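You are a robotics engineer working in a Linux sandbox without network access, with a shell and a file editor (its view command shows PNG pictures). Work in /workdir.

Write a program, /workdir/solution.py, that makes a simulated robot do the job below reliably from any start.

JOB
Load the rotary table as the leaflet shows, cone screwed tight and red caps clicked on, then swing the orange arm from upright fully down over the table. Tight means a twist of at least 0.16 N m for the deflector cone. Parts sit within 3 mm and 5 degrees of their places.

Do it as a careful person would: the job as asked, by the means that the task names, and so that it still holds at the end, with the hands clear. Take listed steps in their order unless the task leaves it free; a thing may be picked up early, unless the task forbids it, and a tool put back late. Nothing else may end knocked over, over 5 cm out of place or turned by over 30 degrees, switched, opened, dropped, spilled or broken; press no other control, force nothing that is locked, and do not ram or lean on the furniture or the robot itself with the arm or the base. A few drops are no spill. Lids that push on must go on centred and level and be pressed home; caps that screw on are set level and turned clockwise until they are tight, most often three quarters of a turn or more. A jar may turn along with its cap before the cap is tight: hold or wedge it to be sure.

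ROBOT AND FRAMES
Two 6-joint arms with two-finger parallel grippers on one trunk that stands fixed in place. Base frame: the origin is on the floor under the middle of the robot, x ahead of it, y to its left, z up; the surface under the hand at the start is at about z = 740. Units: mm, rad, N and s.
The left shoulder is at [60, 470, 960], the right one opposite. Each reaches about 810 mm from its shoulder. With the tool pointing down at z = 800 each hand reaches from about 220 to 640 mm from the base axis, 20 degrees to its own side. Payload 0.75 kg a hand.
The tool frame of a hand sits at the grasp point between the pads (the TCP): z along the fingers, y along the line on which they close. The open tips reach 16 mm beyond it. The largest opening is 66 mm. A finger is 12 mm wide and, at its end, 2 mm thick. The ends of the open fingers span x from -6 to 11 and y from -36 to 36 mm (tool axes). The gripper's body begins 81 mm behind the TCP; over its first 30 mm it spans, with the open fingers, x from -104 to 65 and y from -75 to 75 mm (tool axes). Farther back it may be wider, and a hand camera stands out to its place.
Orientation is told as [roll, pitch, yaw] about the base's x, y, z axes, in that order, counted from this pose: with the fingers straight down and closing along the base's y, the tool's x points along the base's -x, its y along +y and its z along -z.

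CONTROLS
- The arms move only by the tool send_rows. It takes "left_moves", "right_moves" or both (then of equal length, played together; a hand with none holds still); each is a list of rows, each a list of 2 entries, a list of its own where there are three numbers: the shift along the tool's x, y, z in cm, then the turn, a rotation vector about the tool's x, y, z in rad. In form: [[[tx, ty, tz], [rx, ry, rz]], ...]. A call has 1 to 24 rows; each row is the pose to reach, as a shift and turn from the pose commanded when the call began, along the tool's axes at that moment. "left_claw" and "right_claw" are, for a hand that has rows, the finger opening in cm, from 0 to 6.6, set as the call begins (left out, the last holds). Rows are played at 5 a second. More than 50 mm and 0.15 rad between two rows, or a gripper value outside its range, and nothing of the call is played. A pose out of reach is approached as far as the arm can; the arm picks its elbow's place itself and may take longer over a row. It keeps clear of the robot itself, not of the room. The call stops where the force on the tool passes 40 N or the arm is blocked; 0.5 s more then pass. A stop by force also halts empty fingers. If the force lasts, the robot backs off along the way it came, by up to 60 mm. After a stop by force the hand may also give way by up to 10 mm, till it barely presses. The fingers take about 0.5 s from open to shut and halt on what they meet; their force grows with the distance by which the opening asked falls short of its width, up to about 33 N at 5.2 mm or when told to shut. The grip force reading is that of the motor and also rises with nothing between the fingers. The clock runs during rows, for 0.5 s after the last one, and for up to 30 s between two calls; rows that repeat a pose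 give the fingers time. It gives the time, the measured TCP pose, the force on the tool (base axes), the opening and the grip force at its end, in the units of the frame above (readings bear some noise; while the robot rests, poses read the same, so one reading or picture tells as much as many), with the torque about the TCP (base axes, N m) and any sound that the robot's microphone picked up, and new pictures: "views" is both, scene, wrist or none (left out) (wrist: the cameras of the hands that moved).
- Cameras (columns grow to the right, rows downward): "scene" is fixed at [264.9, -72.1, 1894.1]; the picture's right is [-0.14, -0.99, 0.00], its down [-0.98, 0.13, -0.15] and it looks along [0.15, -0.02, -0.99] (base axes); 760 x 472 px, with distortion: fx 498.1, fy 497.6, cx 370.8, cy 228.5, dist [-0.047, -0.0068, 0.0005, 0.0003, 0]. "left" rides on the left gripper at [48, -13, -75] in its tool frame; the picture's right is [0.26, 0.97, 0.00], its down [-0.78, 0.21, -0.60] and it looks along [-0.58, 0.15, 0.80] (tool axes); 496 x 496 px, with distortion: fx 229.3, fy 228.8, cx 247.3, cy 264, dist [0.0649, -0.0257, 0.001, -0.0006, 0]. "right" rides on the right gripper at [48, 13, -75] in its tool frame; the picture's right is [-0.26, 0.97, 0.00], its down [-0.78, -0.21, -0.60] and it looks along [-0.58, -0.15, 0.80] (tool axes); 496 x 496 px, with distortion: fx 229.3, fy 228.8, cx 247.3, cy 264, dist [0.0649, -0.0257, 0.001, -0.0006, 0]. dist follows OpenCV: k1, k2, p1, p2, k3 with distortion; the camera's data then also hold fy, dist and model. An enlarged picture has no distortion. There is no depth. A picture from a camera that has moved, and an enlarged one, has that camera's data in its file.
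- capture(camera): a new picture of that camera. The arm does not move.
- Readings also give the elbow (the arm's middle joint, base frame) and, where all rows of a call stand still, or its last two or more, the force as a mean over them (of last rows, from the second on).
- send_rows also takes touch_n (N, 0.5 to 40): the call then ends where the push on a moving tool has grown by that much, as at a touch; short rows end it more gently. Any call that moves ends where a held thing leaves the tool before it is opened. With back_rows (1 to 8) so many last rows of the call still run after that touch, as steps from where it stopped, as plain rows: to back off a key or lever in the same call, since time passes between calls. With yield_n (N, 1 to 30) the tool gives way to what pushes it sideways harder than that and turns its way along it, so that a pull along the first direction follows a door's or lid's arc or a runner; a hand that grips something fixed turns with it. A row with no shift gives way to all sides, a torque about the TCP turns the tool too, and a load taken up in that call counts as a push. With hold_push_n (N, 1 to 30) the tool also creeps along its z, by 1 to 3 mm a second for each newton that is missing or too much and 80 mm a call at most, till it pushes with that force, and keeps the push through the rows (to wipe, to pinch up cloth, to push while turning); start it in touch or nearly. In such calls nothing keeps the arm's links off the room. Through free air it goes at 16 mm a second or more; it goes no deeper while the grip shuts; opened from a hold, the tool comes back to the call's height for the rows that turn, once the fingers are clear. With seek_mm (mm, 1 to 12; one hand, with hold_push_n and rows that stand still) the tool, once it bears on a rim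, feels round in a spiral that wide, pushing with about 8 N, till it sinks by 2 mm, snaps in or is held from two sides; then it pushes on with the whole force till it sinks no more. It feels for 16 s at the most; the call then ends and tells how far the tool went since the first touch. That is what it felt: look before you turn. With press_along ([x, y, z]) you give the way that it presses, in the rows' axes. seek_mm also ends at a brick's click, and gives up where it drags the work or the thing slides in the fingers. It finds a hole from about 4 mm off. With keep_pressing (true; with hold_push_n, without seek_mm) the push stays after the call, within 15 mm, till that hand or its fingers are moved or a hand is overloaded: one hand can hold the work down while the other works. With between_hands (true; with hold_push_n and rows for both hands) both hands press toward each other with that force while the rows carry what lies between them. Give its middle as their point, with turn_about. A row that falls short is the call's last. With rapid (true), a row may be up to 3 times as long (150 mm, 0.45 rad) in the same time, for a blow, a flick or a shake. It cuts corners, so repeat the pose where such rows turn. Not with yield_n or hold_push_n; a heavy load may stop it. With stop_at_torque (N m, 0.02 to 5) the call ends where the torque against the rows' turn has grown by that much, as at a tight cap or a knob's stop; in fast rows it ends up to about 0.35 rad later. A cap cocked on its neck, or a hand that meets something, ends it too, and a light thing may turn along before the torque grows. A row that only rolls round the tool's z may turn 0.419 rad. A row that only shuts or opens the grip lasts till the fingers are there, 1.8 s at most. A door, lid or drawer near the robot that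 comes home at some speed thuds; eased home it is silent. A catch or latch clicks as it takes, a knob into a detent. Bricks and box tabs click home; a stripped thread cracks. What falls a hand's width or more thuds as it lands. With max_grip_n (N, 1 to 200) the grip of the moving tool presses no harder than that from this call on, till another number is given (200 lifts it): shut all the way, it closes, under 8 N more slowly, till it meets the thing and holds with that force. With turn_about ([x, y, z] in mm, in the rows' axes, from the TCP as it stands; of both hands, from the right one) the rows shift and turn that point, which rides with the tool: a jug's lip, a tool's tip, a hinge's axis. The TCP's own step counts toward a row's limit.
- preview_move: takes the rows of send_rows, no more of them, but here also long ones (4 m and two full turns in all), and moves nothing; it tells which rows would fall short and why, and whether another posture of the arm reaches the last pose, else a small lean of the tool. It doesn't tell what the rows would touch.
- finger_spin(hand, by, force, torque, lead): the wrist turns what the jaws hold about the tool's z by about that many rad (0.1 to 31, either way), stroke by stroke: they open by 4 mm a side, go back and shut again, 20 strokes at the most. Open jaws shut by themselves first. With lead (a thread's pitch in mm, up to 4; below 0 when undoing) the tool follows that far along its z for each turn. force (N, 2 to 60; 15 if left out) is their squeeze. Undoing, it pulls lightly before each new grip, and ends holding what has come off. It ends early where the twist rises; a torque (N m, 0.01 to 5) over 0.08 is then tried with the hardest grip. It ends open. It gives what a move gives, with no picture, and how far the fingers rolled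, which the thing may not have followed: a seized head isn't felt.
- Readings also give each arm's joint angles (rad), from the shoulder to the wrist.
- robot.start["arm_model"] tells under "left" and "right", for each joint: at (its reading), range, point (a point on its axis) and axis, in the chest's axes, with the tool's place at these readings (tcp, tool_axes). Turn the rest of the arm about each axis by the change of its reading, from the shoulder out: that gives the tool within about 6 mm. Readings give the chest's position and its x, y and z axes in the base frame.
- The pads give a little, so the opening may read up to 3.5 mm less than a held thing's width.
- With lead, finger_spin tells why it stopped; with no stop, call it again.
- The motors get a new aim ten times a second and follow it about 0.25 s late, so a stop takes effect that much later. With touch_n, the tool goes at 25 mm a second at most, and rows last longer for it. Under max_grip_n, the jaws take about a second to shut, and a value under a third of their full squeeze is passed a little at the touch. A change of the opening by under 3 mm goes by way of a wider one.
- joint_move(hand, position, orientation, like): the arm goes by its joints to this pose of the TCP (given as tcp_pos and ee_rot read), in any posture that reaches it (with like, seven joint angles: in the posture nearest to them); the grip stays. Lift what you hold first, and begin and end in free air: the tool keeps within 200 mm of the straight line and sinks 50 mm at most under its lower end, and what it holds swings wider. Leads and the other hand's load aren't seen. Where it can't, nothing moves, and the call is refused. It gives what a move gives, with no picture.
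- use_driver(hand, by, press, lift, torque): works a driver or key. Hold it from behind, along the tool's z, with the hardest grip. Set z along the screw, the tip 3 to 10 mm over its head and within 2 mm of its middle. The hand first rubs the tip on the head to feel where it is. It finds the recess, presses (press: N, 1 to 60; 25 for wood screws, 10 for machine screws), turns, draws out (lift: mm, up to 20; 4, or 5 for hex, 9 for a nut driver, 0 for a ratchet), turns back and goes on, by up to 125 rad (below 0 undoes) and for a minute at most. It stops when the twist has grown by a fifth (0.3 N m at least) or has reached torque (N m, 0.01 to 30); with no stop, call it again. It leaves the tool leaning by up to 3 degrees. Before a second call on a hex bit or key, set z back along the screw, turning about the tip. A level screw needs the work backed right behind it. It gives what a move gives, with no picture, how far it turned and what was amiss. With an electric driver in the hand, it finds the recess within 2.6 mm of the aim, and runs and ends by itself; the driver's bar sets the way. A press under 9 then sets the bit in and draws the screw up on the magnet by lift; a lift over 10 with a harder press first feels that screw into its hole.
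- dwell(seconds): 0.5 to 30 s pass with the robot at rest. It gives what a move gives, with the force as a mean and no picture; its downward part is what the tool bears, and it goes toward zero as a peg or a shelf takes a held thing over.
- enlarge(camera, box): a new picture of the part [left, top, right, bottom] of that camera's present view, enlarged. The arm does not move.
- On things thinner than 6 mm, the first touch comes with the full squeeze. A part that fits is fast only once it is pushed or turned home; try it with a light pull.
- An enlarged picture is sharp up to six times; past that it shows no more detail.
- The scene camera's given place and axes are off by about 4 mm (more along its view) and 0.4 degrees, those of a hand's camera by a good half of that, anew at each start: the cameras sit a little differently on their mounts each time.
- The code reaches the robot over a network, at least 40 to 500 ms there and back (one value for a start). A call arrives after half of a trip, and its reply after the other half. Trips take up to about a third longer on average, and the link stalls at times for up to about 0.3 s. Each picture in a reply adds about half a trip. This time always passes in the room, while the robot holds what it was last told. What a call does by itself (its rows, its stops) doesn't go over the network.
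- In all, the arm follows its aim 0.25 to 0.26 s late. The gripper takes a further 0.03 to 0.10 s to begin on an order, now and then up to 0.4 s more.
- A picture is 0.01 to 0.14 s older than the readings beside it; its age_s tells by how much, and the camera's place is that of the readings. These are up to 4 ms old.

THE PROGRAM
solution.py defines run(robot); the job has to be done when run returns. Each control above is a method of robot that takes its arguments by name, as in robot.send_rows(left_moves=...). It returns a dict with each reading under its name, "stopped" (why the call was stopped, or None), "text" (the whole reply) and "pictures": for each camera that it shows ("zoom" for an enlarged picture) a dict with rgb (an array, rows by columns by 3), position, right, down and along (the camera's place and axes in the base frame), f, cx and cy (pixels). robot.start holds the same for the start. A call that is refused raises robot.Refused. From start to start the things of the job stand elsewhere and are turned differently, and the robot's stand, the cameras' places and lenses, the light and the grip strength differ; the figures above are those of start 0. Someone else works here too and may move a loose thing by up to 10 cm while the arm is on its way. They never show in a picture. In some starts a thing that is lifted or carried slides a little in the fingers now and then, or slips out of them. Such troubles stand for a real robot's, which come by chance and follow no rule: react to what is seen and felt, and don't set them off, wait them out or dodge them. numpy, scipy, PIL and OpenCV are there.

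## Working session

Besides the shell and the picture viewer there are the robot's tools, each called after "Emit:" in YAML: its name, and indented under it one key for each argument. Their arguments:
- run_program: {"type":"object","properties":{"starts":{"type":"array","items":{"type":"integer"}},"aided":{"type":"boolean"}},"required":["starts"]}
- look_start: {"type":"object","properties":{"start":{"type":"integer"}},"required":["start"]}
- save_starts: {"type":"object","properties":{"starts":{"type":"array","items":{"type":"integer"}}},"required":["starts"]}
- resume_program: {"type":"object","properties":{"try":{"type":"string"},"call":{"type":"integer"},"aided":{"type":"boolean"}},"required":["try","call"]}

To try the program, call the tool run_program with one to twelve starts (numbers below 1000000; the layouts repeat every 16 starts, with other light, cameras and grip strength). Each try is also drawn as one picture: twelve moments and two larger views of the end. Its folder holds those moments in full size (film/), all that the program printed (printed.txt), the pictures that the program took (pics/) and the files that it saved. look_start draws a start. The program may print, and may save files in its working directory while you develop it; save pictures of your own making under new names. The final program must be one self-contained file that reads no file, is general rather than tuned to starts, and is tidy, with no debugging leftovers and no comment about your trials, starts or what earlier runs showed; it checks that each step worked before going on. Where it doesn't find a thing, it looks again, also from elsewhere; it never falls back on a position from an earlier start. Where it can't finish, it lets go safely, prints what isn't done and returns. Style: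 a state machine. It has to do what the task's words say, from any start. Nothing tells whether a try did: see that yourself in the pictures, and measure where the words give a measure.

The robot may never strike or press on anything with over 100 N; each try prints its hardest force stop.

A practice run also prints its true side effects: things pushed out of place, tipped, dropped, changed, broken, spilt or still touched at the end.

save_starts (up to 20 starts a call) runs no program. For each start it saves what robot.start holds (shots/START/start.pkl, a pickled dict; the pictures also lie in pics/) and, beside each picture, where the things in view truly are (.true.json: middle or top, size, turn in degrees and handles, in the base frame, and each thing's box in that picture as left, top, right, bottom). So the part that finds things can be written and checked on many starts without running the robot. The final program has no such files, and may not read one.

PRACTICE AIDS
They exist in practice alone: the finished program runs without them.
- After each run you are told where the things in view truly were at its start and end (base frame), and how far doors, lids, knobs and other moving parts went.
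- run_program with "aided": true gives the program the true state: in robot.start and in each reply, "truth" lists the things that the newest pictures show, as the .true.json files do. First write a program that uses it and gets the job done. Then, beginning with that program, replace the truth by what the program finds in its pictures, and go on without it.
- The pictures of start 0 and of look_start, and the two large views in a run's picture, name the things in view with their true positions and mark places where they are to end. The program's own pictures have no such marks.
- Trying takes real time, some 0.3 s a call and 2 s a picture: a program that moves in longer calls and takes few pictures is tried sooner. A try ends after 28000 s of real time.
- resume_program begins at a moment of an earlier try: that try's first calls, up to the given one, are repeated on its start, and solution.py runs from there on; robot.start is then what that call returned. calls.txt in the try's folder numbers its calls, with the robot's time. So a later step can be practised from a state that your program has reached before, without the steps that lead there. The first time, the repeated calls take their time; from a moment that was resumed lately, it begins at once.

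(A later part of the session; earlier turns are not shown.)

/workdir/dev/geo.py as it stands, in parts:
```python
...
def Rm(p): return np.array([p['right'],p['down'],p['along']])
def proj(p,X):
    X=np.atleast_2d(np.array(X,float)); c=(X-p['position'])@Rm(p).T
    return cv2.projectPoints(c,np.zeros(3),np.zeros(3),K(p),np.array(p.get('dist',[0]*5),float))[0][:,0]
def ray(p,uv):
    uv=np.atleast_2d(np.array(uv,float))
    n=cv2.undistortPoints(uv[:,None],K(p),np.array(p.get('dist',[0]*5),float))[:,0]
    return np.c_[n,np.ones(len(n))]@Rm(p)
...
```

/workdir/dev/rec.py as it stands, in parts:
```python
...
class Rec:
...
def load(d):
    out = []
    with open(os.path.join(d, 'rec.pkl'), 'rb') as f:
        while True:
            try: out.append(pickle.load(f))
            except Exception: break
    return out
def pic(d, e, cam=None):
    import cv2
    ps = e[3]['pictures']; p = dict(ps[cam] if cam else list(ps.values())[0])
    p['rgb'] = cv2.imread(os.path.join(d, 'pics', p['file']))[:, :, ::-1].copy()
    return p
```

View /workdir/view/a.png

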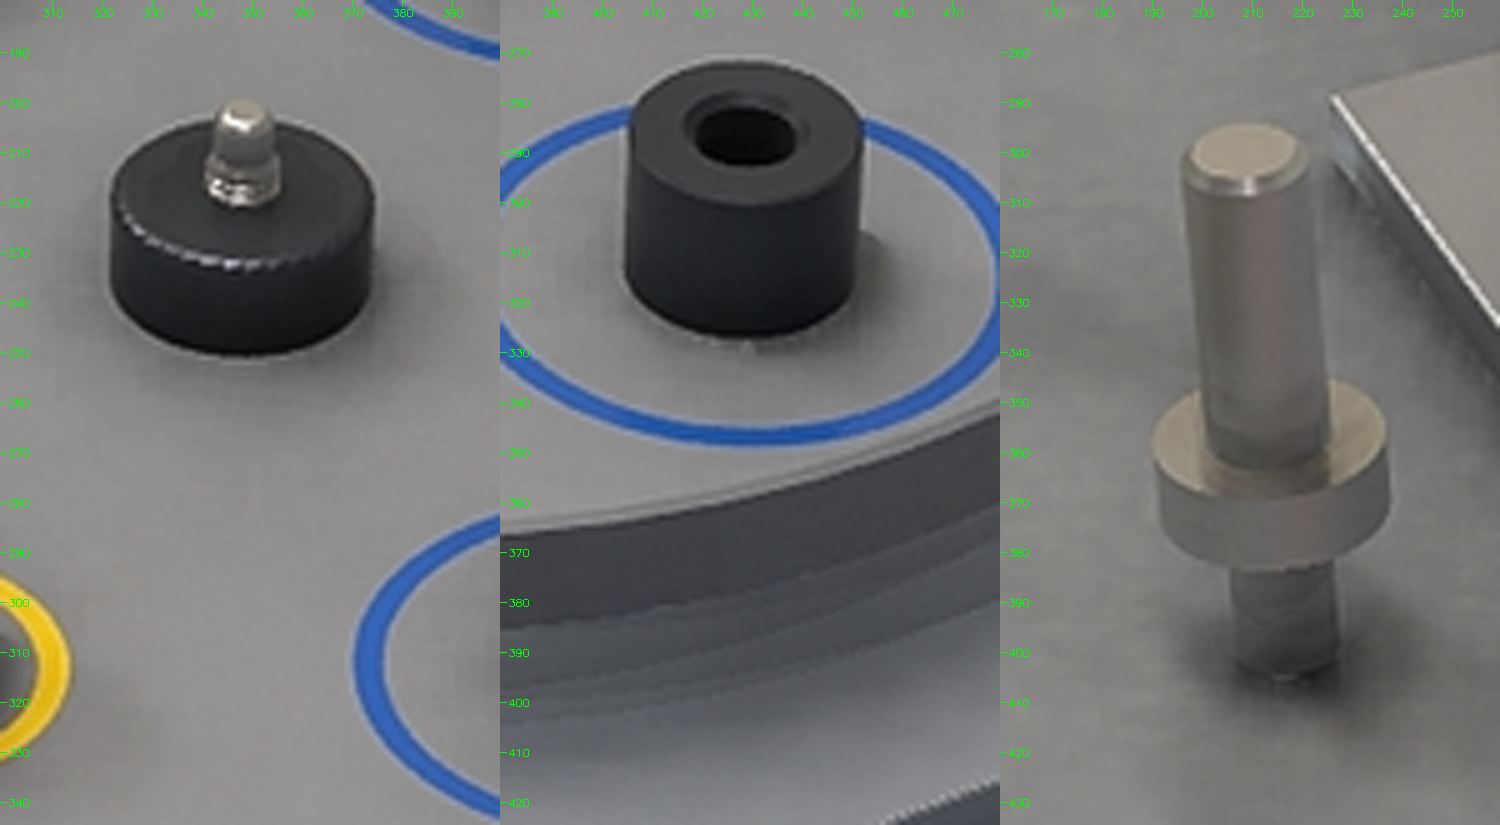

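```bash
cd /workdir; cat > solution.py <<'EOF'
import sys; sys.path.insert(0,'/workdir/dev')
import numpy as np, cv2, os, time
from rec import Rec
from scipy.spatial.transform import Rotation as Rot
def run(robot):
    robot=Rec(robot)
    robot.joint_move(hand='left',position=[20,230,1100],orientation=[0,0,-1.4])
    C=np.array([469,-299,770.])
    sh=np.array([60,-470.]); az=np.arctan2(*(C[:2]-sh)[::-1])
    for (dx,dy,z,yaw,tilt) in [(-20,0,930,0,0),(-20,0,880,0,0),(-20,0,880,.8,0),(-20,0,880,1.6,0),(-20,0,880,-.8,0),(-20,0,880,-1.6,0),(-20,0,880,0,0),
                               (-20,0,880,az,.25),(-20,0,880,az,.5),(-20,0,880,az,.8),(-20,0,880,az,-.2),(-80,0,880,0,0),(-40,80,880,.5,0),(-40,-80,880,-.5,0),(-20,0,1000,0,0),(-20,0,880,0,0)]:
        robot.joint_move(hand='right',position=[C[0]+dx,C[1]+dy,z],orientation=[0,-tilt,yaw])
        robot.dwell(seconds=1)
        robot.capture(camera='right')
    for w in (5,3,2,1.2,0):
        robot.send_rows(right_moves=[[[0,0,0],[0,0,0]]]*3,right_claw=w,views='wrist')
    robot.enlarge(camera='right',box=[200,200,300,300])
    robot.joint_move(hand='right',position=[300,-350,900],orientation=[0,0,0])
    robot.send_rows(right_moves=[[[0,0,0],[0,0,0]]]*3,right_claw=6.6,views='scene')
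    print(time.time()-robot.t0)
EOF
```

```text
(no output)
```

Emit:
run_program:
  starts: [4]

```text
start 4: the program ran to its end; ended at 80 s after 57 calls; force stops 1, the hardest at 45 N; side effects: none; picture: runs/005_start4/film.png
truly, at the start (base frame, mm): arbor middle [465.0, 128.0, 768.0], turned 143.0 degrees; large gear middle [397.0, -698.0, 752.0], turned 169.0 degrees; arbor middle [404.0, 54.0, 750.0], turned 11.0 degrees; small gear middle [571.0, -552.0, 748.0], turned 58.0 degrees; arbor middle [649.0, -125.0, 768.0], turned -98.0 degrees; large gear middle [567.0, -702.0, 748.0], turned 144.0 degrees; arbor middle [306.0, -66.0, 768.0], turned 95.0 degrees; small gear middle [648.0, -468.0, 748.0], turned -161.0 degrees; arbor middle [588.0, -31.0, 772.0], turned -91.0 degrees; large gear middle [349.0, -604.0, 752.0], turned -173.0 degrees; arbor middle [292.0, 19.0, 768.0], turned -5.0 degrees; small gear middle [461.0, -637.0, 752.0], turned 70.0 degrees; mask cap middle [375.0, 79.0, 750.0], turned -144.0 degrees; mask cap middle [515.0, 118.0, 750.0], turned -116.0 degrees; mask cap middle [636.0, -178.0, 750.0], turned 38.0 degrees; mask cap middle [508.0, 12.0, 754.0], turned 140.0 degrees
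truly, at the end (base frame, mm): arbor middle [465.0, 128.0, 768.0], turned 143.0 degrees; large gear middle [397.0, -698.0, 752.0], turned 169.0 degrees; arbor middle [404.0, 54.0, 750.0], turned 11.0 degrees; small gear middle [571.0, -552.0, 748.0], turned 58.0 degrees; arbor middle [649.0, -125.0, 768.0], turned -98.0 degrees; large gear middle [567.0, -702.0, 748.0], turned 144.0 degrees; arbor middle [306.0, -66.0, 768.0], turned 95.0 degrees; small gear middle [648.0, -468.0, 748.0], turned -161.0 degrees; arbor middle [588.0, -31.0, 772.0], turned -91.0 degrees; large gear middle [349.0, -604.0, 752.0], turned -173.0 degrees; arbor middle [292.0, 19.0, 768.0], turned -5.0 degrees; small gear middle [461.0, -637.0, 752.0], turned 70.0 degrees; mask cap middle [375.0, 79.0, 750.0], turned -144.0 degrees; mask cap middle [515.0, 118.0, 750.0], turned -116.0 degrees; mask cap middle [636.0, -178.0, 750.0], turned 38.0 degrees; mask cap middle [508.0, 12.0, 754.0], turned 140.0 degrees
85.5856716632843
```

```bash
cd /workdir; python3 -c "
import sys; sys.path.insert(0,'dev')
import rec,glob,cv2,numpy as np
d=sorted(glob.glob('runs/*'))[-1]
L=rec.load(d); P=[e for e in L[1:] if e[3]['pictures']]
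print(d,[(e[0],e[1]) for e in P])
ims=[rec.pic(d,P[i])['rgb'][:,:,::-1] for i in (1,3,8,19,20,21)]
cv2.imwrite('view/a.png',np.vstack([np.hstack(ims[:3]),np.hstack(ims[3:])]))
"
```

```text
runs/005_start4 [(4, 'capture'), (7, 'capture'), (10, 'capture'), (13, 'capture'), (16, 'capture'), (19, 'capture'), (22, 'capture'), (25, 'capture'), (28, 'capture'), (31, 'capture'), (34, 'capture'), (37, 'capture'), (40, 'capture'), (43, 'capture'), (46, 'capture'), (49, 'capture'), (50, 'send_rows'), (51, 'send_rows'), (52, 'send_rows'), (53, 'send_rows'), (54, 'send_rows'), (55, 'enlarge'), (57, 'send_rows')]
```

View /workdir/view/a.png

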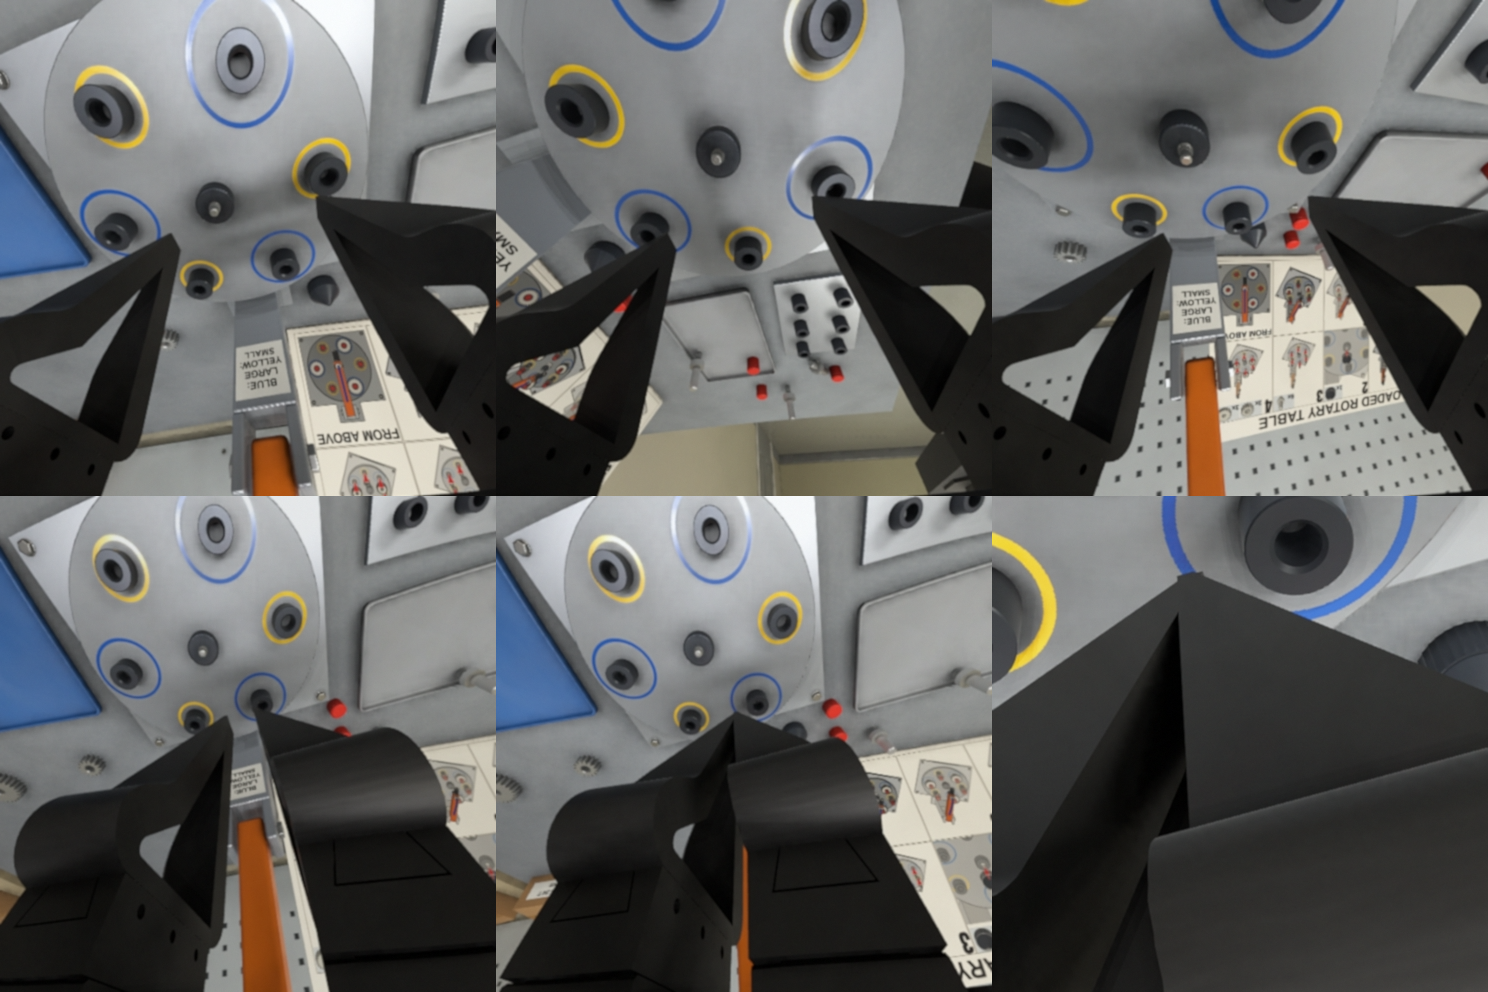

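```bash
cd /workdir; cat > /tmp/m.py <<'EOF'
import sys; sys.path.insert(0,'/workdir/dev')
from geo import *
import pickle
from scipy.optimize import least_squares
from scipy.ndimage import map_coordinates
from scipy.spatial.transform import Rotation as Rot
d='runs/005_start4'; L=rec.load(d)
for e in L:
    if e[3].get('stopped'): print(e[0],e[1],e[2],e[3]['stopped'],e[3]['right_tcp_pos'],e[3]['right_force'])
def rings(yaw):
    P=[];col=[]
    for k in range(6):
        a=yaw+np.radians(30+60*k); r=28.5 if k%2==0 else 18.75
        t=np.linspace(0,2*np.pi,60,endpoint=False)
        P.append(np.c_[80*np.cos(a)+r*np.cos(t),80*np.sin(a)+r*np.sin(t),0*t]); col+= [k%2]*60
    return np.vstack(P),np.array(col)
C=np.array([473,-293,765.])
P,col=rings(np.radians(-0.4)); P=P+C
from scipy.spatial import cKDTree
def dense(k):
    a=np.radians(-0.4+30+60*k); return C+[80*np.cos(a),80*np.sin(a),0]
cen=np.array([dense(k) for k in range(6)]); rad=np.array([28.5,18.75]*3)
out=[]
last=None
for e in L[1:]:
    if 'right_tcp_pos' in e[3]: last=e[3]
    if 'right' not in e[3]['pictures']: continue
    p=rec.pic(d,e); im=p['rgb'].astype(float)
    b=(im[...,2]-im[...,0]>45)&(im[...,2]>90); y=(im[...,0]-im[...,2]>70)&(im[...,1]-im[...,2]>60)
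    b&=~cv2.dilate(cv2.erode(b.astype(np.uint8),np.ones((13,13))),np.ones((21,21))).astype(bool)
    pts=[];cl=[]
    for c,m in enumerate((b,y)):
        ys,xs=np.nonzero(m); pts.append(np.c_[xs,ys]); cl+=[c]*len(xs)
    pts=np.vstack(pts); cl=np.array(cl); D=ray(p,pts)
    def res(q):
        dd=D@Rot.from_rotvec(q[:3]).as_matrix().T; o=p['position']+q[3:]
        X=o+dd*((C[2]-o[2])/dd[:,2])[:,None]
        r=np.linalg.norm(X[:,None,:2]-cen[None,:,:2],axis=2)-rad
        r=np.where((np.arange(6)%2)[None]==cl[:,None],r,1e3)
        return r[np.arange(len(r)),np.abs(r).argmin(1)]
    q=np.zeros(6)
    for s in (10,5,2): q=least_squares(res,q,loss='cauchy',f_scale=s,x_scale=[.005]*3+[1]*3).x
    r=res(q); Rq=Rot.from_rotvec(q[:3]); tcp=np.array(last['right_tcp_pos'])
    dt=p['position']+q[3:]+Rq.apply(tcp-p['position'])-tcp
    Rt=Rot.from_euler('xyz',last['right_ee_rot']).as_matrix()@np.diag([-1,1,-1.])
    print(e[0],tcp,np.round(last['right_ee_rot'],2),'rot',np.degrees(q[:3]).round(2),'tool',np.degrees(Rt.T@q[:3]).round(2),'dTCP',dt.round(1),'in %.2f sd %.2f'%((abs(r)<2.5).mean(),r[abs(r)<2.5].std()))
EOF
python3 /tmp/m.py
```

```text
47 joint_move {'hand': 'right', 'position': [np.float64(449.0), np.float64(-299.0), 880], 'orientation': [0, 0, 0]} stopped (right hand): the force on the tool passed its limit at 45 N (the readings are from after the stop); the commanded pose is now the measured one [461.7, -291.8, 952.5] [0.4, -0.4, 3.2]
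4 [ 444.9 -291.3  928.7] [0.   0.   0.04] rot [45.01 51.97 -9.24] tool [-47.06  50.13   9.24] dTCP [  56.8  -19.2 -164.6] in 0.28 sd 1.44
7 [ 447.8 -299.3  877.8] [-0.  0.  0.] rot [ 2.22  0.04 -1.22] tool [-2.23  0.04  1.21] dTCP [ 16.5  31.5 -13.2] in 0.87 sd 0.98
10 [ 447.1 -300.4  875.7] [0.   0.01 0.8 ] rot [ 1.9  -1.16 -1.18] tool [-0.51 -2.17  1.17] dTCP [ 13.1  29.2 -14.1] in 1.00 sd 0.93
13 [ 446.9 -300.3  875.3] [0.01 0.01 1.59] rot [ 2.46 -1.01 -1.07] tool [ 1.05 -2.45  1.06] dTCP [ 15.5  25.6 -14.1] in 1.00 sd 0.88
16 [ 446.  -299.9  874.8] [-0.02  0.   -0.8 ] rot [28.06 16.48  2.28] tool [-7.78 31.56 -2.82] dTCP [ 46.2  -1.7 -53.5] in 0.47 sd 1.30
19 [ 446.7 -299.4  874.7] [-0.01 -0.01 -1.6 ] rot [ 1.76 -0.99 -1.14] tool [-0.93  1.8   1.12] dTCP [ 19.8  32.8 -14.1] in 0.99 sd 0.94
22 [ 447.3 -299.9  874.4] [-0.01  0.01 -0.  ] rot [ 2.16 -0.3  -1.22] tool [-2.17 -0.28  1.2 ] dTCP [ 15.7  31.5 -13.3] in 0.91 sd 0.93
25 [ 446.2 -300.8  868.5] [ 0.   -0.22  0.39] rot [16.46 64.59 -6.12] tool [-37.31  53.64  14.53] dTCP [  52.8   11.8 -112.9] in 0.37 sd 1.34
28 [ 446.5 -301.6  869.4] [ 0.   -0.47  0.39] rot [-18.74 -28.07  -3.87] tool [ 26.74 -18.79  -9.26] dTCP [ 64.6 -44.3 -98.8] in 0.52 sd 0.85
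31 [ 446.6 -300.5  869.4] [ 0.   -0.77  0.4 ] rot [ 1.27 -1.67 -1.84] tool [ 0.91 -2.03  1.67] dTCP [ 11.   24.  -14.8] in 0.93 sd 0.98
34 [ 445.3 -300.   874.6] [0.   0.22 0.4 ] rot [ 2.05 -1.16 -1.06] tool [-1.63 -1.87  0.73] dTCP [ 14.3  31.3 -14.6] in 1.00 sd 0.91
37 [ 387.  -301.   870.1] [-0.02  0.02  0.  ] rot [ 2.05 -0.69 -1.2 ] tool [-2.07 -0.67  1.16] dTCP [ 13.2  32.6 -13.4] in 0.95 sd 0.99
40 [ 425.6 -222.   874.5] [-0.    0.02  0.5 ] rot [ 2.3  -0.57 -1.09] tool [-1.77 -1.6   1.06] dTCP [ 13.3  33.  -12.8] in 1.00 sd 0.96
43 [ 426.1 -379.   870.3] [-0.02  0.02 -0.49] rot [37.31 26.13  2.25] tool [-20.4   40.63  -3.58] dTCP [  41.5   26.4 -112.5] in 0.29 sd 1.24
46 [ 446.3 -299.4  987.1] [-0.01  0.03  0.  ] rot [ 2.14 -1.42 -0.7 ] tool [-2.16 -1.42  0.64] dTCP [ 12.8  31.8 -11.2] in 0.88 sd 0.84
49 [ 460.7 -292.7  952.9] [ 0.02 -0.06 -0.01] rot [ 1.81 -1.33 -0.87] tool [-1.76 -1.32  0.96] dTCP [ 13.4  32.3 -12. ] in 1.00 sd 0.93
50 [ 459.5 -293.   953.6] [ 0.01 -0.06 -0.02] rot [ 1.84 -1.37 -0.87] tool [-1.81 -1.36  0.96] dTCP [ 13.2  32.4 -12. ] in 0.99 sd 0.91
51 [ 459.6 -293.   953.6] [ 0.02 -0.06 -0.01] rot [ 1.77 -1.26 -0.91] tool [-1.73 -1.25  0.99] dTCP [ 13.5  32.6 -12. ] in 0.99 sd 0.92
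52 [ 459.6 -292.8  953.6] [ 0.02 -0.06 -0.02] rot [ 1.96 -0.28 -0.92] tool [-1.91 -0.26  1.03] dTCP [ 16.7  32.  -11.8] in 0.86 sd 0.99
53 [ 460.4 -293.   953.6] [ 0.02 -0.06 -0.01] rot [ 1.8  -1.18 -0.89] tool [-1.76 -1.17  0.98] dTCP [ 13.8  32.5 -12. ] in 0.99 sd 0.86
54 [ 460.4 -292.7  953.6] [ 0.02 -0.06 -0.01] rot [ 1.81 -1.23 -0.88] tool [-1.77 -1.22  0.97] dTCP [ 13.6  32.4 -11.9] in 0.99 sd 0.92
```

```bash
cd /workdir; cat > /tmp/k.py <<'EOF'
import sys; sys.path.insert(0,'/workdir/dev')
from geo import *
from scipy.spatial.transform import Rotation as Rot
np.set_printoptions(precision=3,suppress=True,linewidth=160)
d='runs/005_start4'; L=rec.load(d)
def fk(m,q):
    R=np.eye(3); t=np.zeros(3); pts=[]; ax=[]
    for p,a,q0,qq in zip(m['point'],m['axis'],m['at'],q):
        pts.append(R@p+t); ax.append(R@a)
        if not np.any(a): continue
        r=Rot.from_rotvec(np.array(a)/np.linalg.norm(a)*(qq-q0)).as_matrix()
        t=t+R@(p-r@p); R=R@r
    return R@np.array(m['tool_axes']).T, R@m['tcp']+t, np.array(pts), np.array(ax)
for h in ('left','right'):
    m=L[0][3]['arm_model'][h]
    print(h,m['range']); R,t,P,A=fk(m,np.zeros(7)); print(R,t); print(np.c_[P,A])
m=L[0][3]['arm_model']['right']
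for e in L[1:50]:
    if e[1]=='dwell':
        R,t,_,_=fk(m,e[3]['right_joint angles']); Rt=Rot.from_euler('xyz',e[3]['right_ee_rot']).as_matrix()@np.diag([-1,1,-1.])
        print(np.array(e[3]['right_joint angles']),t+[0,0,960]-e[3]['right_tcp_pos'],Rot.from_matrix(R@Rt.T).as_rotvec())
e=L[4]; p=e[3]['pictures']['right']; r=L[3][3]; Rt=Rot.from_euler('xyz',r['right_ee_rot']).as_matrix()@np.diag([-1,1,-1.])
print(Rt.T@(p['position']-r['right_tcp_pos']), Rm(p)@Rt)
import pickle
for i in range(0,16,3):
  s=pickle.load(open(f'shots/{i}/start.pkl','rb'))
  for h in ('left','right'):
    p=s['pictures'][h]; Rt=Rot.from_euler('xyz',s[h+'_ee_rot']).as_matrix()@np.diag([-1,1,-1.])
    print(i,h,Rt.T@(p['position']-s[h+'_tcp_pos']), (Rm(p)@Rt).ravel(),p['f'],p['cx'],p['cy'],p['dist'][:2],p['rgb'].shape)
EOF
python3 /tmp/k.py
```

```text
left [[-3.05433, 3.05433], [-1.81514, 1.22173], [0.0, 0.0], [0.03491, 3.10669], [-3.05433, 3.05433], [-1.8326, 2.19911], [-3.05433, 3.05433]]
[[ 1.     0.001 -0.001]
 [-0.001  1.     0.   ]
 [ 0.001 -0.     1.   ]] [119.555 470.054 799.766]
[[ 60.    470.    -48.1     0.      0.     -1.   ]
 [ 60.    470.      0.      0.      1.      0.   ]
 [ 60.    470.      0.      0.      0.      0.   ]
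 [119.575 470.021 300.01    0.      1.     -0.   ]
 [119.515 469.997 499.933   0.     -0.     -1.   ]
 [119.545 470.005 600.032   0.      1.     -0.   ]
 [119.546 470.012 704.749  -0.     -0.     -1.   ]]
right [[-3.05433, 3.05433], [-1.81514, 1.22173], [0.0, 0.0], [0.03491, 3.10669], [-3.05433, 3.05433], [-1.8326, 2.19911], [-3.05433, 3.05433]]
[[ 1.    -0.001 -0.001]
 [ 0.001  1.    -0.   ]
 [ 0.001  0.     1.   ]] [ 119.52  -470.05   799.691]
[[  60.    -470.     -48.       0.       0.       1.   ]
 [  60.    -470.      -0.      -0.       1.       0.   ]
 [  60.    -470.      -0.       0.       0.       0.   ]
 [ 119.572 -469.941  299.982   -0.       1.       0.   ]
 [ 119.565 -470.013  500.005    0.       0.       1.   ]
 [ 119.602 -470.01   599.972   -0.       1.      -0.   ]
 [ 119.55  -470.     704.681    0.      -0.       1.   ]]
[0.435 0.29  0.    1.63  0.    1.223 0.393] [ 0.107  0.144 -0.666] [-0.001  0.     0.001]
[0.415 0.358 0.    1.707 0.    1.082 0.41 ] [0.205 0.188 0.253] [-0.    -0.001  0.   ]
[ 0.415  0.361  0.     1.71  -0.003  1.082 -0.384] [-0.024  0.326  0.297] [ 0.001 -0.001 -0.   ]
[ 0.415  0.363  0.     1.71  -0.003  1.082 -1.175] [ 0.013  0.203 -0.149] [0.002 0.001 0.001]
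[0.415 0.363 0.    1.71  0.    1.086 1.211] [-0.095 -0.124  0.364] [-0.     0.     0.001]
[0.415 0.365 0.    1.71  0.002 1.08  2.011] [-0.033  0.14  -0.398] [0.001 0.001 0.001]
[ 0.415  0.365  0.     1.71  -0.002  1.079  0.419] [-0.085  0.055 -0.101] [0.    0.001 0.   ]
[ 0.415  0.253  0.     1.93  -0.009  0.742  0.035] [-0.193 -0.51  -0.429] [ 0.     0.001 -0.001]
[ 0.415  0.161  0.     2.136 -0.028  0.377  0.049] [-0.126 -0.468 -0.295] [-0.     0.    -0.003]
[ 0.419  0.133  0.     2.349  0.12  -0.112 -0.106] [-0.158 -0.367 -0.25 ] [-0.001 -0.001 -0.002]
[0.414 0.485 0.    1.527 0.002 1.347 0.01 ] [-0.181 -0.41  -0.152] [-0.001  0.    -0.   ]
[ 0.478  0.229  0.     1.939 -0.002  1.004  0.478] [ 0.064 -0.002  0.182] [0.    0.001 0.   ]
[ 0.597  0.424  0.     1.614 -0.002  1.124  0.099] [-0.203 -0.122 -0.407] [-0.     0.     0.001]
[0.244 0.255 0.    1.901 0.    1.018 0.737] [-0.313  0.008 -0.39 ] [-0.001  0.001  0.   ]
[0.415 0.257 0.    1.477 0.    1.445 0.412] [ 0.318 -0.325 -0.465] [-0.001  0.    -0.002]
[ 0.422  0.267  0.     1.578 -0.014  1.232  0.438] [ 0.286 -0.222  0.196] [-0.001  0.    -0.001]
[ 48.049  12.231 -74.1  ] [[-0.255  0.967  0.   ]
 [-0.776 -0.204 -0.596]
 [-0.576 -0.152  0.803]]
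0 left [ 47.55  -12.293 -75.128] [ 0.255  0.967  0.    -0.776  0.205 -0.597 -0.577  0.152  0.802] 229.3 247.3 264.0 [ 0.065 -0.026] (496, 496, 3)
0 right [ 47.352  13.042 -74.432] [-0.257  0.966  0.001 -0.776 -0.205 -0.596 -0.576 -0.154  0.803] 229.3 247.3 264.0 [ 0.065 -0.026] (496, 496, 3)
3 left [ 47.87  -12.494 -74.722] [ 0.256  0.967  0.001 -0.775  0.206 -0.598 -0.578  0.152  0.802] 229.3 247.3 264.0 [ 0.065 -0.026] (496, 496, 3)
3 right [ 47.517  13.202 -74.392] [-0.256  0.967  0.    -0.775 -0.205 -0.598 -0.578 -0.153  0.802] 229.3 247.3 264.0 [ 0.065 -0.026] (496, 496, 3)
6 left [ 48.046 -12.516 -74.987] [ 0.257  0.966  0.001 -0.777  0.207 -0.595 -0.575  0.152  0.804] 229.3 247.3 264.0 [ 0.065 -0.026] (496, 496, 3)
6 right [ 47.793  12.917 -74.557] [-0.256  0.967  0.001 -0.776 -0.205 -0.596 -0.576 -0.154  0.803] 229.3 247.3 264.0 [ 0.065 -0.026] (496, 496, 3)
9 left [ 47.305 -12.515 -75.4  ] [ 0.256  0.967 -0.001 -0.775  0.205 -0.598 -0.577  0.154  0.802] 229.3 247.3 264.0 [ 0.065 -0.026] (496, 496, 3)
9 right [ 47.536  11.554 -74.323] [-0.255  0.967 -0.001 -0.775 -0.205 -0.597 -0.578 -0.152  0.802] 229.3 247.3 264.0 [ 0.065 -0.026] (496, 496, 3)
12 left [ 47.833 -12.743 -74.986] [ 0.255  0.967 -0.002 -0.776  0.203 -0.597 -0.577  0.154  0.803] 229.3 247.3 264.0 [ 0.065 -0.026] (496, 496, 3)
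12 right [ 48.08   12.716 -74.414] [-0.257  0.966 -0.002 -0.777 -0.207 -0.595 -0.575 -0.151  0.804] 229.3 247.3 264.0 [ 0.065 -0.026] (496, 496, 3)
15 left [ 47.603 -12.94  -74.791] [ 0.255  0.967 -0.001 -0.776  0.204 -0.597 -0.577  0.153  0.802] 229.3 247.3 264.0 [ 0.065 -0.026] (496, 496, 3)
15 right [ 48.306  12.073 -74.343] [-0.257  0.966 -0.001 -0.775 -0.207 -0.597 -0.577 -0.152  0.802] 229.3 247.3 264.0 [ 0.065 -0.026] (496, 496, 3)
```

```bash
cd /workdir
cat > solution.py <<'EOF'
import sys; sys.path.insert(0,'/workdir/dev')
import numpy as np, cv2, os, time
from rec import Rec
import geo
from scipy.spatial.transform import Rotation as Rot
F=np.diag([-1,1,-1.])
def run(robot):
    robot=Rec(robot)
    robot.joint_move(hand='left',position=[20,230,1100],orientation=[0,0,-1.4])
    sc=robot.start['pictures']['scene']
    for R,w in ((np.array([[0,0,1],[1,0,0],[0,1,0.]]).T,6.6),(np.array([[-1,0,0],[0,0,1],[0,1,0.]]).T,6.6),(np.array([[0,0,-1],[-1,0,0],[0,1,0.]]).T,2.0)):
        P=np.array([330,0,1080.])
        try:
            robot.joint_move(hand='right',position=list(P),orientation=list(Rot.from_matrix(R@F).as_euler('xyz')))
        except robot.Refused as e: print(e); continue
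        robot.send_rows(right_moves=[[[0,0,0],[0,0,0]]]*3,right_claw=w)
        u=geo.proj(sc,P-R[:,2]*90)[0]
        robot.enlarge(camera='scene',box=[int(u[0]-125),int(u[1]-78),int(u[0]+125),int(u[1]+78)])
    robot.joint_move(hand='right',position=[450,-230,930],orientation=[0,-.2,0.5])
    robot.joint_move(hand='right',position=[470,-200,860],orientation=[0,-.2,0.5])
    robot.dwell(seconds=1); robot.dwell(seconds=1)
    for ax in range(3):
        for s in [.1]*8+[-.1]*8:
            v=[0,0,0]; v[ax]=s
            robot.send_rows(right_moves=[[v,[0,0,0]]])
    for s in (-3,3,-1,1):
        robot.send_rows(right_moves=[[[0,0,s],[0,0,0]]]); robot.dwell(seconds=.5); robot.dwell(seconds=.5); robot.dwell(seconds=2)
    print(time.time()-robot.t0)
EOF
```

```text
(no output)
```

Emit:
run_program:
  starts: [0]

```text
start 0: the program ran to its end; ended at 95 s after 78 calls; force stops 0; side effects: none; picture: runs/006_start0/film.png
truly, at the start (base frame, mm): arbor middle [354.0, 44.0, 768.0], turned -14.0 degrees; large gear middle [695.0, -500.0, 748.0], turned -118.0 degrees; arbor middle [328.0, -18.0, 768.0], turned 71.0 degrees; small gear middle [385.0, -637.0, 748.0], turned -23.0 degrees; arbor middle [339.0, -181.0, 768.0], turned 46.0 degrees; large gear middle [722.0, -254.0, 748.0], turned -57.0 degrees; arbor middle [576.0, 112.0, 772.0], turned 161.0 degrees; small gear middle [346.0, -510.0, 748.0], turned -12.0 degrees; arbor middle [466.0, -32.0, 768.0], turned -35.0 degrees; large gear middle [342.0, -357.0, 748.0], turned -127.0 degrees; arbor middle [361.0, 147.0, 750.0], turned 39.0 degrees; small gear middle [363.0, -235.0, 748.0], turned -128.0 degrees; mask cap middle [434.0, 243.0, 750.0], turned 149.0 degrees; mask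 cap middle [519.0, 161.0, 750.0], turned 11.0 degrees; mask cap middle [532.0, -19.0, 750.0], turned -173.0 degrees; mask cap middle [658.0, -97.0, 750.0], turned 24.0 degrees
truly, at the end (base frame, mm): arbor middle [354.0, 44.0, 768.0], turned -14.0 degrees; large gear middle [695.0, -500.0, 748.0], turned -118.0 degrees; arbor middle [328.0, -18.0, 768.0], turned 71.0 degrees; small gear middle [385.0, -637.0, 748.0], turned -23.0 degrees; arbor middle [339.0, -181.0, 768.0], turned 46.0 degrees; large gear middle [722.0, -254.0, 748.0], turned -57.0 degrees; arbor middle [576.0, 112.0, 772.0], turned 161.0 degrees; small gear middle [346.0, -510.0, 748.0], turned -12.0 degrees; arbor middle [466.0, -32.0, 768.0], turned -35.0 degrees; large gear middle [342.0, -357.0, 748.0], turned -127.0 degrees; arbor middle [361.0, 147.0, 750.0], turned 39.0 degrees; small gear middle [363.0, -235.0, 748.0], turned -128.0 degrees; mask cap middle [434.0, 243.0, 750.0], turned 149.0 degrees; mask cap middle [519.0, 161.0, 750.0], turned 11.0 degrees; mask cap middle [532.0, -19.0, 750.0], turned -173.0 degrees; mask cap middle [658.0, -97.0, 750.0], turned 24.0 degrees
<frozen runpy>:88: UserWarning: Gimbal lock detected. Setting third angle to zero since it is not possible to uniquely determine all angles.
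85.0261960029602
```

```bash
cd /workdir; cat > /tmp/k.py <<'EOF'
import sys,glob; sys.path.insert(0,'/workdir/dev')
from geo import *
from scipy.spatial.transform import Rotation as Rot
np.set_printoptions(precision=1,suppress=True,linewidth=160)
d=sorted(glob.glob('runs/*'))[-1]; L=rec.load(d); F=np.diag([-1,1,-1.])
ims=[]
for i,e in enumerate(L):
    if e[1]=='enlarge':
        p=rec.pic(d,e); r=L[i-1][3]; R=Rot.from_euler('xyz',r['right_ee_rot']).as_matrix()@F; t=np.array(r['right_tcp_pos'])
        im=np.clip(p['rgb'][:,:,::-1]*1.5,0,255).astype(np.uint8).copy()
        k=0 if abs(R[2,1])>.7 else 1
        for a in range(-120,121,20):
            u=proj(p,[t+R[:,k]*a+R[:,2]*z for z in (20,-220)]).astype(int); cv2.line(im,u[0],u[1],(0,255,0) if a else (0,0,255),1); cv2.putText(im,'xy'[k]+str(a),u[0]-[40,0],0,.4,(0,255,255))
        for z in range(-220,21,20):
            u=proj(p,[t+R[:,k]*a+R[:,2]*z for a in (-120,120)]).astype(int); cv2.line(im,u[0],u[1],(0,255,0) if z else (0,0,255),1); cv2.putText(im,str(z),(u[0][0]-10,12),0,.4,(0,255,255))
        ims.append(im)
while len(ims)<4: ims.append(ims[0]*0)
cv2.imwrite('view/a.png',np.vstack([np.hstack(ims[:2]),np.hstack(ims[2:])]))
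i0=[i for i,e in enumerate(L) if e[1]=='joint_move'][-1]
R=Rot.from_euler('xyz',L[i0][2]['orientation']).as_matrix()@F; t0=np.array(L[i0][2]['position'],float); c=np.zeros(3)
for e in L[i0:]:
    if e[1]=='send_rows': c=c+np.array(e[2]['right_moves'][-1][0])*10
    r=e[3]; print(e[1][:5],r['time'],c,R.T@(r['right_tcp_pos']-t0),(np.array(r['right_ee_rot'])-L[i0][2]['orientation'])*1000,np.array(r['right_force']))
EOF
python3 /tmp/k.py
```

```text
joint 19.4 [0. 0. 0.] [ 7.7 -1.2  4.7] [-2. 24.  2.] [-3.7 -2.8  0.8]
dwell 21.2 [0. 0. 0.] [ 7.1 -1.   4.9] [-2. 22.  2.] [-3.2 -2.1  1. ]
dwell 23.0 [0. 0. 0.] [ 6.9 -1.   4.9] [-2. 22.  2.] [-2.1 -3.1  0.9]
send_ 23.9 [1. 0. 0.] [ 6.6 -1.   4.9] [-2. 22.  2.] [-3.3 -1.1  0.3]
send_ 24.9 [2. 0. 0.] [ 6.  -0.9  4.9] [-1. 18.  3.] [ 0.4 -0.5  0.2]
send_ 25.9 [3. 0. 0.] [ 5.9 -0.8  5. ] [-1. 17.  3.] [1.3 0.5 1. ]
send_ 26.9 [4. 0. 0.] [ 7.8 -1.   6.7] [-1. 20.  3.] [1.8 1.  1.1]
send_ 27.9 [5. 0. 0.] [10.  -1.4  8.3] [-2. 24.  3.] [2.6 2.2 0.7]
send_ 28.8 [6. 0. 0.] [10.7 -1.2  8.9] [-2. 24.  3.] [ 1.6  2.8 -0.7]
send_ 29.8 [7. 0. 0.] [12.8 -1.5 10.3] [-4. 27.  2.] [ 2.3  1.8 -0.3]
send_ 30.8 [8. 0. 0.] [13.5 -1.6 10.6] [-4. 29.  2.] [3.  3.1 0.1]
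send_ 31.7 [7. 0. 0.] [14.  -1.5 11. ] [-3. 28.  1.] [ 1.6  1.5 -0.9]
send_ 32.7 [6. 0. 0.] [13.9 -1.6 11. ] [-3. 28.  1.] [-0.7  0.  -1.1]
send_ 33.7 [5. 0. 0.] [13.6 -1.4 10.4] [-3. 28.  1.] [-1.8 -0.9 -1.4]
send_ 34.7 [4. 0. 0.] [12.2 -1.4  9.7] [-2. 26.  1.] [-1.6 -1.  -0.8]
send_ 35.6 [3. 0. 0.] [10.3 -1.2  8.2] [-2. 24.  1.] [-3.1 -2.6 -0.4]
send_ 36.6 [2. 0. 0.] [ 8.6 -1.2  6.9] [-2. 20.  1.] [-2.7 -1.8 -0.1]
send_ 37.6 [1. 0. 0.] [ 7.5 -1.1  5.8] [-2. 20.  1.] [-3.1 -2.6  0.6]
send_ 38.6 [0. 0. 0.] [ 5.6 -0.8  4.8] [-2. 17.  1.] [-3.5 -3.   0.2]
send_ 39.5 [0. 1. 0.] [ 5.5 -0.5  5.5] [-2. 18.  1.] [-3.4 -2.   0.6]
send_ 40.5 [0. 2. 0.] [5.  0.7 5.5] [-2. 18.  1.] [-2.2 -2.4 -0.3]
send_ 41.5 [0. 3. 0.] [5.4 1.9 5.1] [-2. 18.  1.] [-2.3 -1.5  0.5]
send_ 42.5 [0. 4. 0.] [5.2 2.1 5.2] [-2. 18.  1.] [-1.5 -1.9  0.5]
send_ 43.4 [0. 5. 0.] [5.2 3.5 5.3] [-2. 17.  1.] [-2.5 -2.1  1.5]
send_ 44.4 [0. 6. 0.] [5.2 4.1 5.4] [-2. 17.  1.] [-0.7 -1.6  1.4]
send_ 45.4 [0. 7. 0.] [5.5 6.6 5.4] [-2. 17.  1.] [-1.4 -0.9  1. ]
send_ 46.4 [0. 8. 0.] [5.5 7.1 5.4] [-2. 17.  1.] [-1.7 -2.3 -0.1]
send_ 47.3 [0. 7. 0.] [5.4 7.1 5.5] [-2. 17.  1.] [-1.7 -1.6  0.3]
send_ 48.3 [0. 6. 0.] [5.4 7.1 5.5] [-2. 17.  1.] [-1.7 -0.1 -0.3]
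send_ 49.3 [0. 5. 0.] [5.2 5.7 5.7] [-4. 17.  3.] [-1.4 -2.1 -0.3]
send_ 50.2 [0. 4. 0.] [5.1 4.3 5.7] [-4. 17.  3.] [-1.7 -1.   0.1]
send_ 51.2 [0. 3. 0.] [5.  4.1 5.7] [-4. 17.  3.] [-2.5 -1.3  1.3]
send_ 52.2 [0. 2. 0.] [4.8 2.3 5.6] [-4. 17.  5.] [-1.6 -0.7  0.7]
send_ 53.2 [0. 1. 0.] [4.7 1.3 5.8] [-5. 17.  5.] [-0.5 -1.3  0. ]
send_ 54.2 [0. 0. 0.] [ 4.8 -0.1  5.7] [-5. 17.  5.] [-1.  -0.5  1.2]
send_ 55.1 [0. 0. 1.] [ 4.8 -0.1  5.8] [-5. 19.  5.] [ 0.5 -0.6  1.3]
send_ 56.1 [0. 0. 2.] [ 4.6 -0.1  5.9] [-5. 17.  5.] [-1.1  0.2  1.9]
send_ 57.1 [0. 0. 3.] [ 4.  -0.   6.3] [-3. 13.  4.] [-0.1  0.   1.9]
send_ 58.1 [0. 0. 4.] [ 4.  -0.1  7.4] [-3. 15.  3.] [-1.1 -0.7  1.5]
send_ 59.0 [0. 0. 5.] [ 4.  -0.1  8.9] [-3. 15.  3.] [-0.6 -1.1  1.2]
send_ 60.0 [0. 0. 6.] [ 4.4 -0.   9.3] [-3. 15.  3.] [-0.8 -0.3  0.7]
send_ 61.0 [0. 0. 7.] [ 4.4 -0.2 10.1] [-3. 15.  3.] [-1.8  0.2  1.8]
send_ 62.0 [0. 0. 8.] [ 4.7 -0.4 12.4] [-4. 17.  4.] [-1.2 -0.3  1.2]
send_ 62.9 [0. 0. 7.] [ 4.7 -0.5 12.5] [-4. 17.  4.] [-0.7 -0.8  2.6]
send_ 63.9 [0. 0. 6.] [ 4.7 -0.5 12.6] [-4. 17.  4.] [-1.3 -0.3  0. ]
send_ 64.9 [0. 0. 5.] [ 4.8 -0.4 12.6] [-4. 17.  3.] [-1.1 -0.4 -0.4]
send_ 65.9 [0. 0. 4.] [ 4.8 -0.5 12.6] [-4. 17.  3.] [ 0.7  0.8 -0.5]
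send_ 66.8 [0. 0. 3.] [ 5.7 -0.7 12.4] [-5. 22.  2.] [-0.8 -0.3 -0.5]
send_ 67.8 [0. 0. 2.] [ 6.  -0.7 12.3] [-5. 25.  3.] [ 0.5  0.7 -0.6]
send_ 68.8 [0. 0. 1.] [ 6.3 -0.8 12.2] [-5. 25.  3.] [-0.6 -0.2 -0.9]
send_ 69.8 [0. 0. 0.] [ 6.6 -0.5 12. ] [-5. 27.  3.] [-0.2 -0.2 -1.1]
send_ 70.7 [  0.   0. -30.] [  8.3  -1.1 -14. ] [-7. 36.  3.] [ 2.3  2.2 -2.7]
dwell 72.0 [  0.   0. -30.] [  8.5  -1.2 -14.6] [-7. 36.  3.] [ 2.5  2.2 -2.5]
dwell 73.3 [  0.   0. -30.] [  8.4  -1.2 -14.9] [-7. 36.  3.] [ 1.5  2.  -1.9]
dwell 76.0 [  0.   0. -30.] [  8.4  -1.5 -15.5] [-5. 35.  3.] [ 3.7  2.3 -2.9]
send_ 77.0 [0. 0. 0.] [ 3.4 -0.4  1.4] [-4. 10.  3.] [0.2 0.6 0.9]
dwell 78.3 [0. 0. 0.] [ 3.4 -0.5  2.5] [-4. 12.  3.] [ 0.4 -1.1  1.6]
dwell 79.6 [0. 0. 0.] [ 3.7 -0.5  2.7] [-4. 12.  3.] [0.4 0.3 1.7]
dwell 82.3 [0. 0. 0.] [ 4.  -0.5  3.2] [-3. 13.  2.] [0.2 0.4 1.9]
send_ 83.3 [  0.   0. -10.] [ 7.3 -0.9  3.1] [-5. 29.  3.] [ 2.3  1.5 -1.2]
dwell 84.6 [  0.   0. -10.] [ 7.4 -0.8  3. ] [-5. 29.  3.] [ 2.3  1.5 -0.3]
dwell 85.9 [  0.   0. -10.] [ 7.5 -0.9  2.9] [-5. 29.  3.] [ 2.4  2.1 -1.6]
dwell 88.6 [  0.   0. -10.] [ 7.5 -0.8  2.6] [-5. 29.  3.] [ 2.1  2.  -1.4]
send_ 89.6 [0. 0. 0.] [ 5.1 -0.4  3.7] [-4. 17.  2.] [-1.4 -0.7  0.2]
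dwell 90.9 [0. 0. 0.] [ 5.1 -0.4  3.8] [-4. 17.  2.] [-0.8 -0.8  1. ]
dwell 92.2 [0. 0. 0.] [ 5.1 -0.3  4. ] [-4. 17.  2.] [-1.5  0.3  1.2]
dwell 94.9 [0. 0. 0.] [ 5.  -0.4  4.2] [-4. 17.  2.] [-2.2 -1.7  0.8]
```

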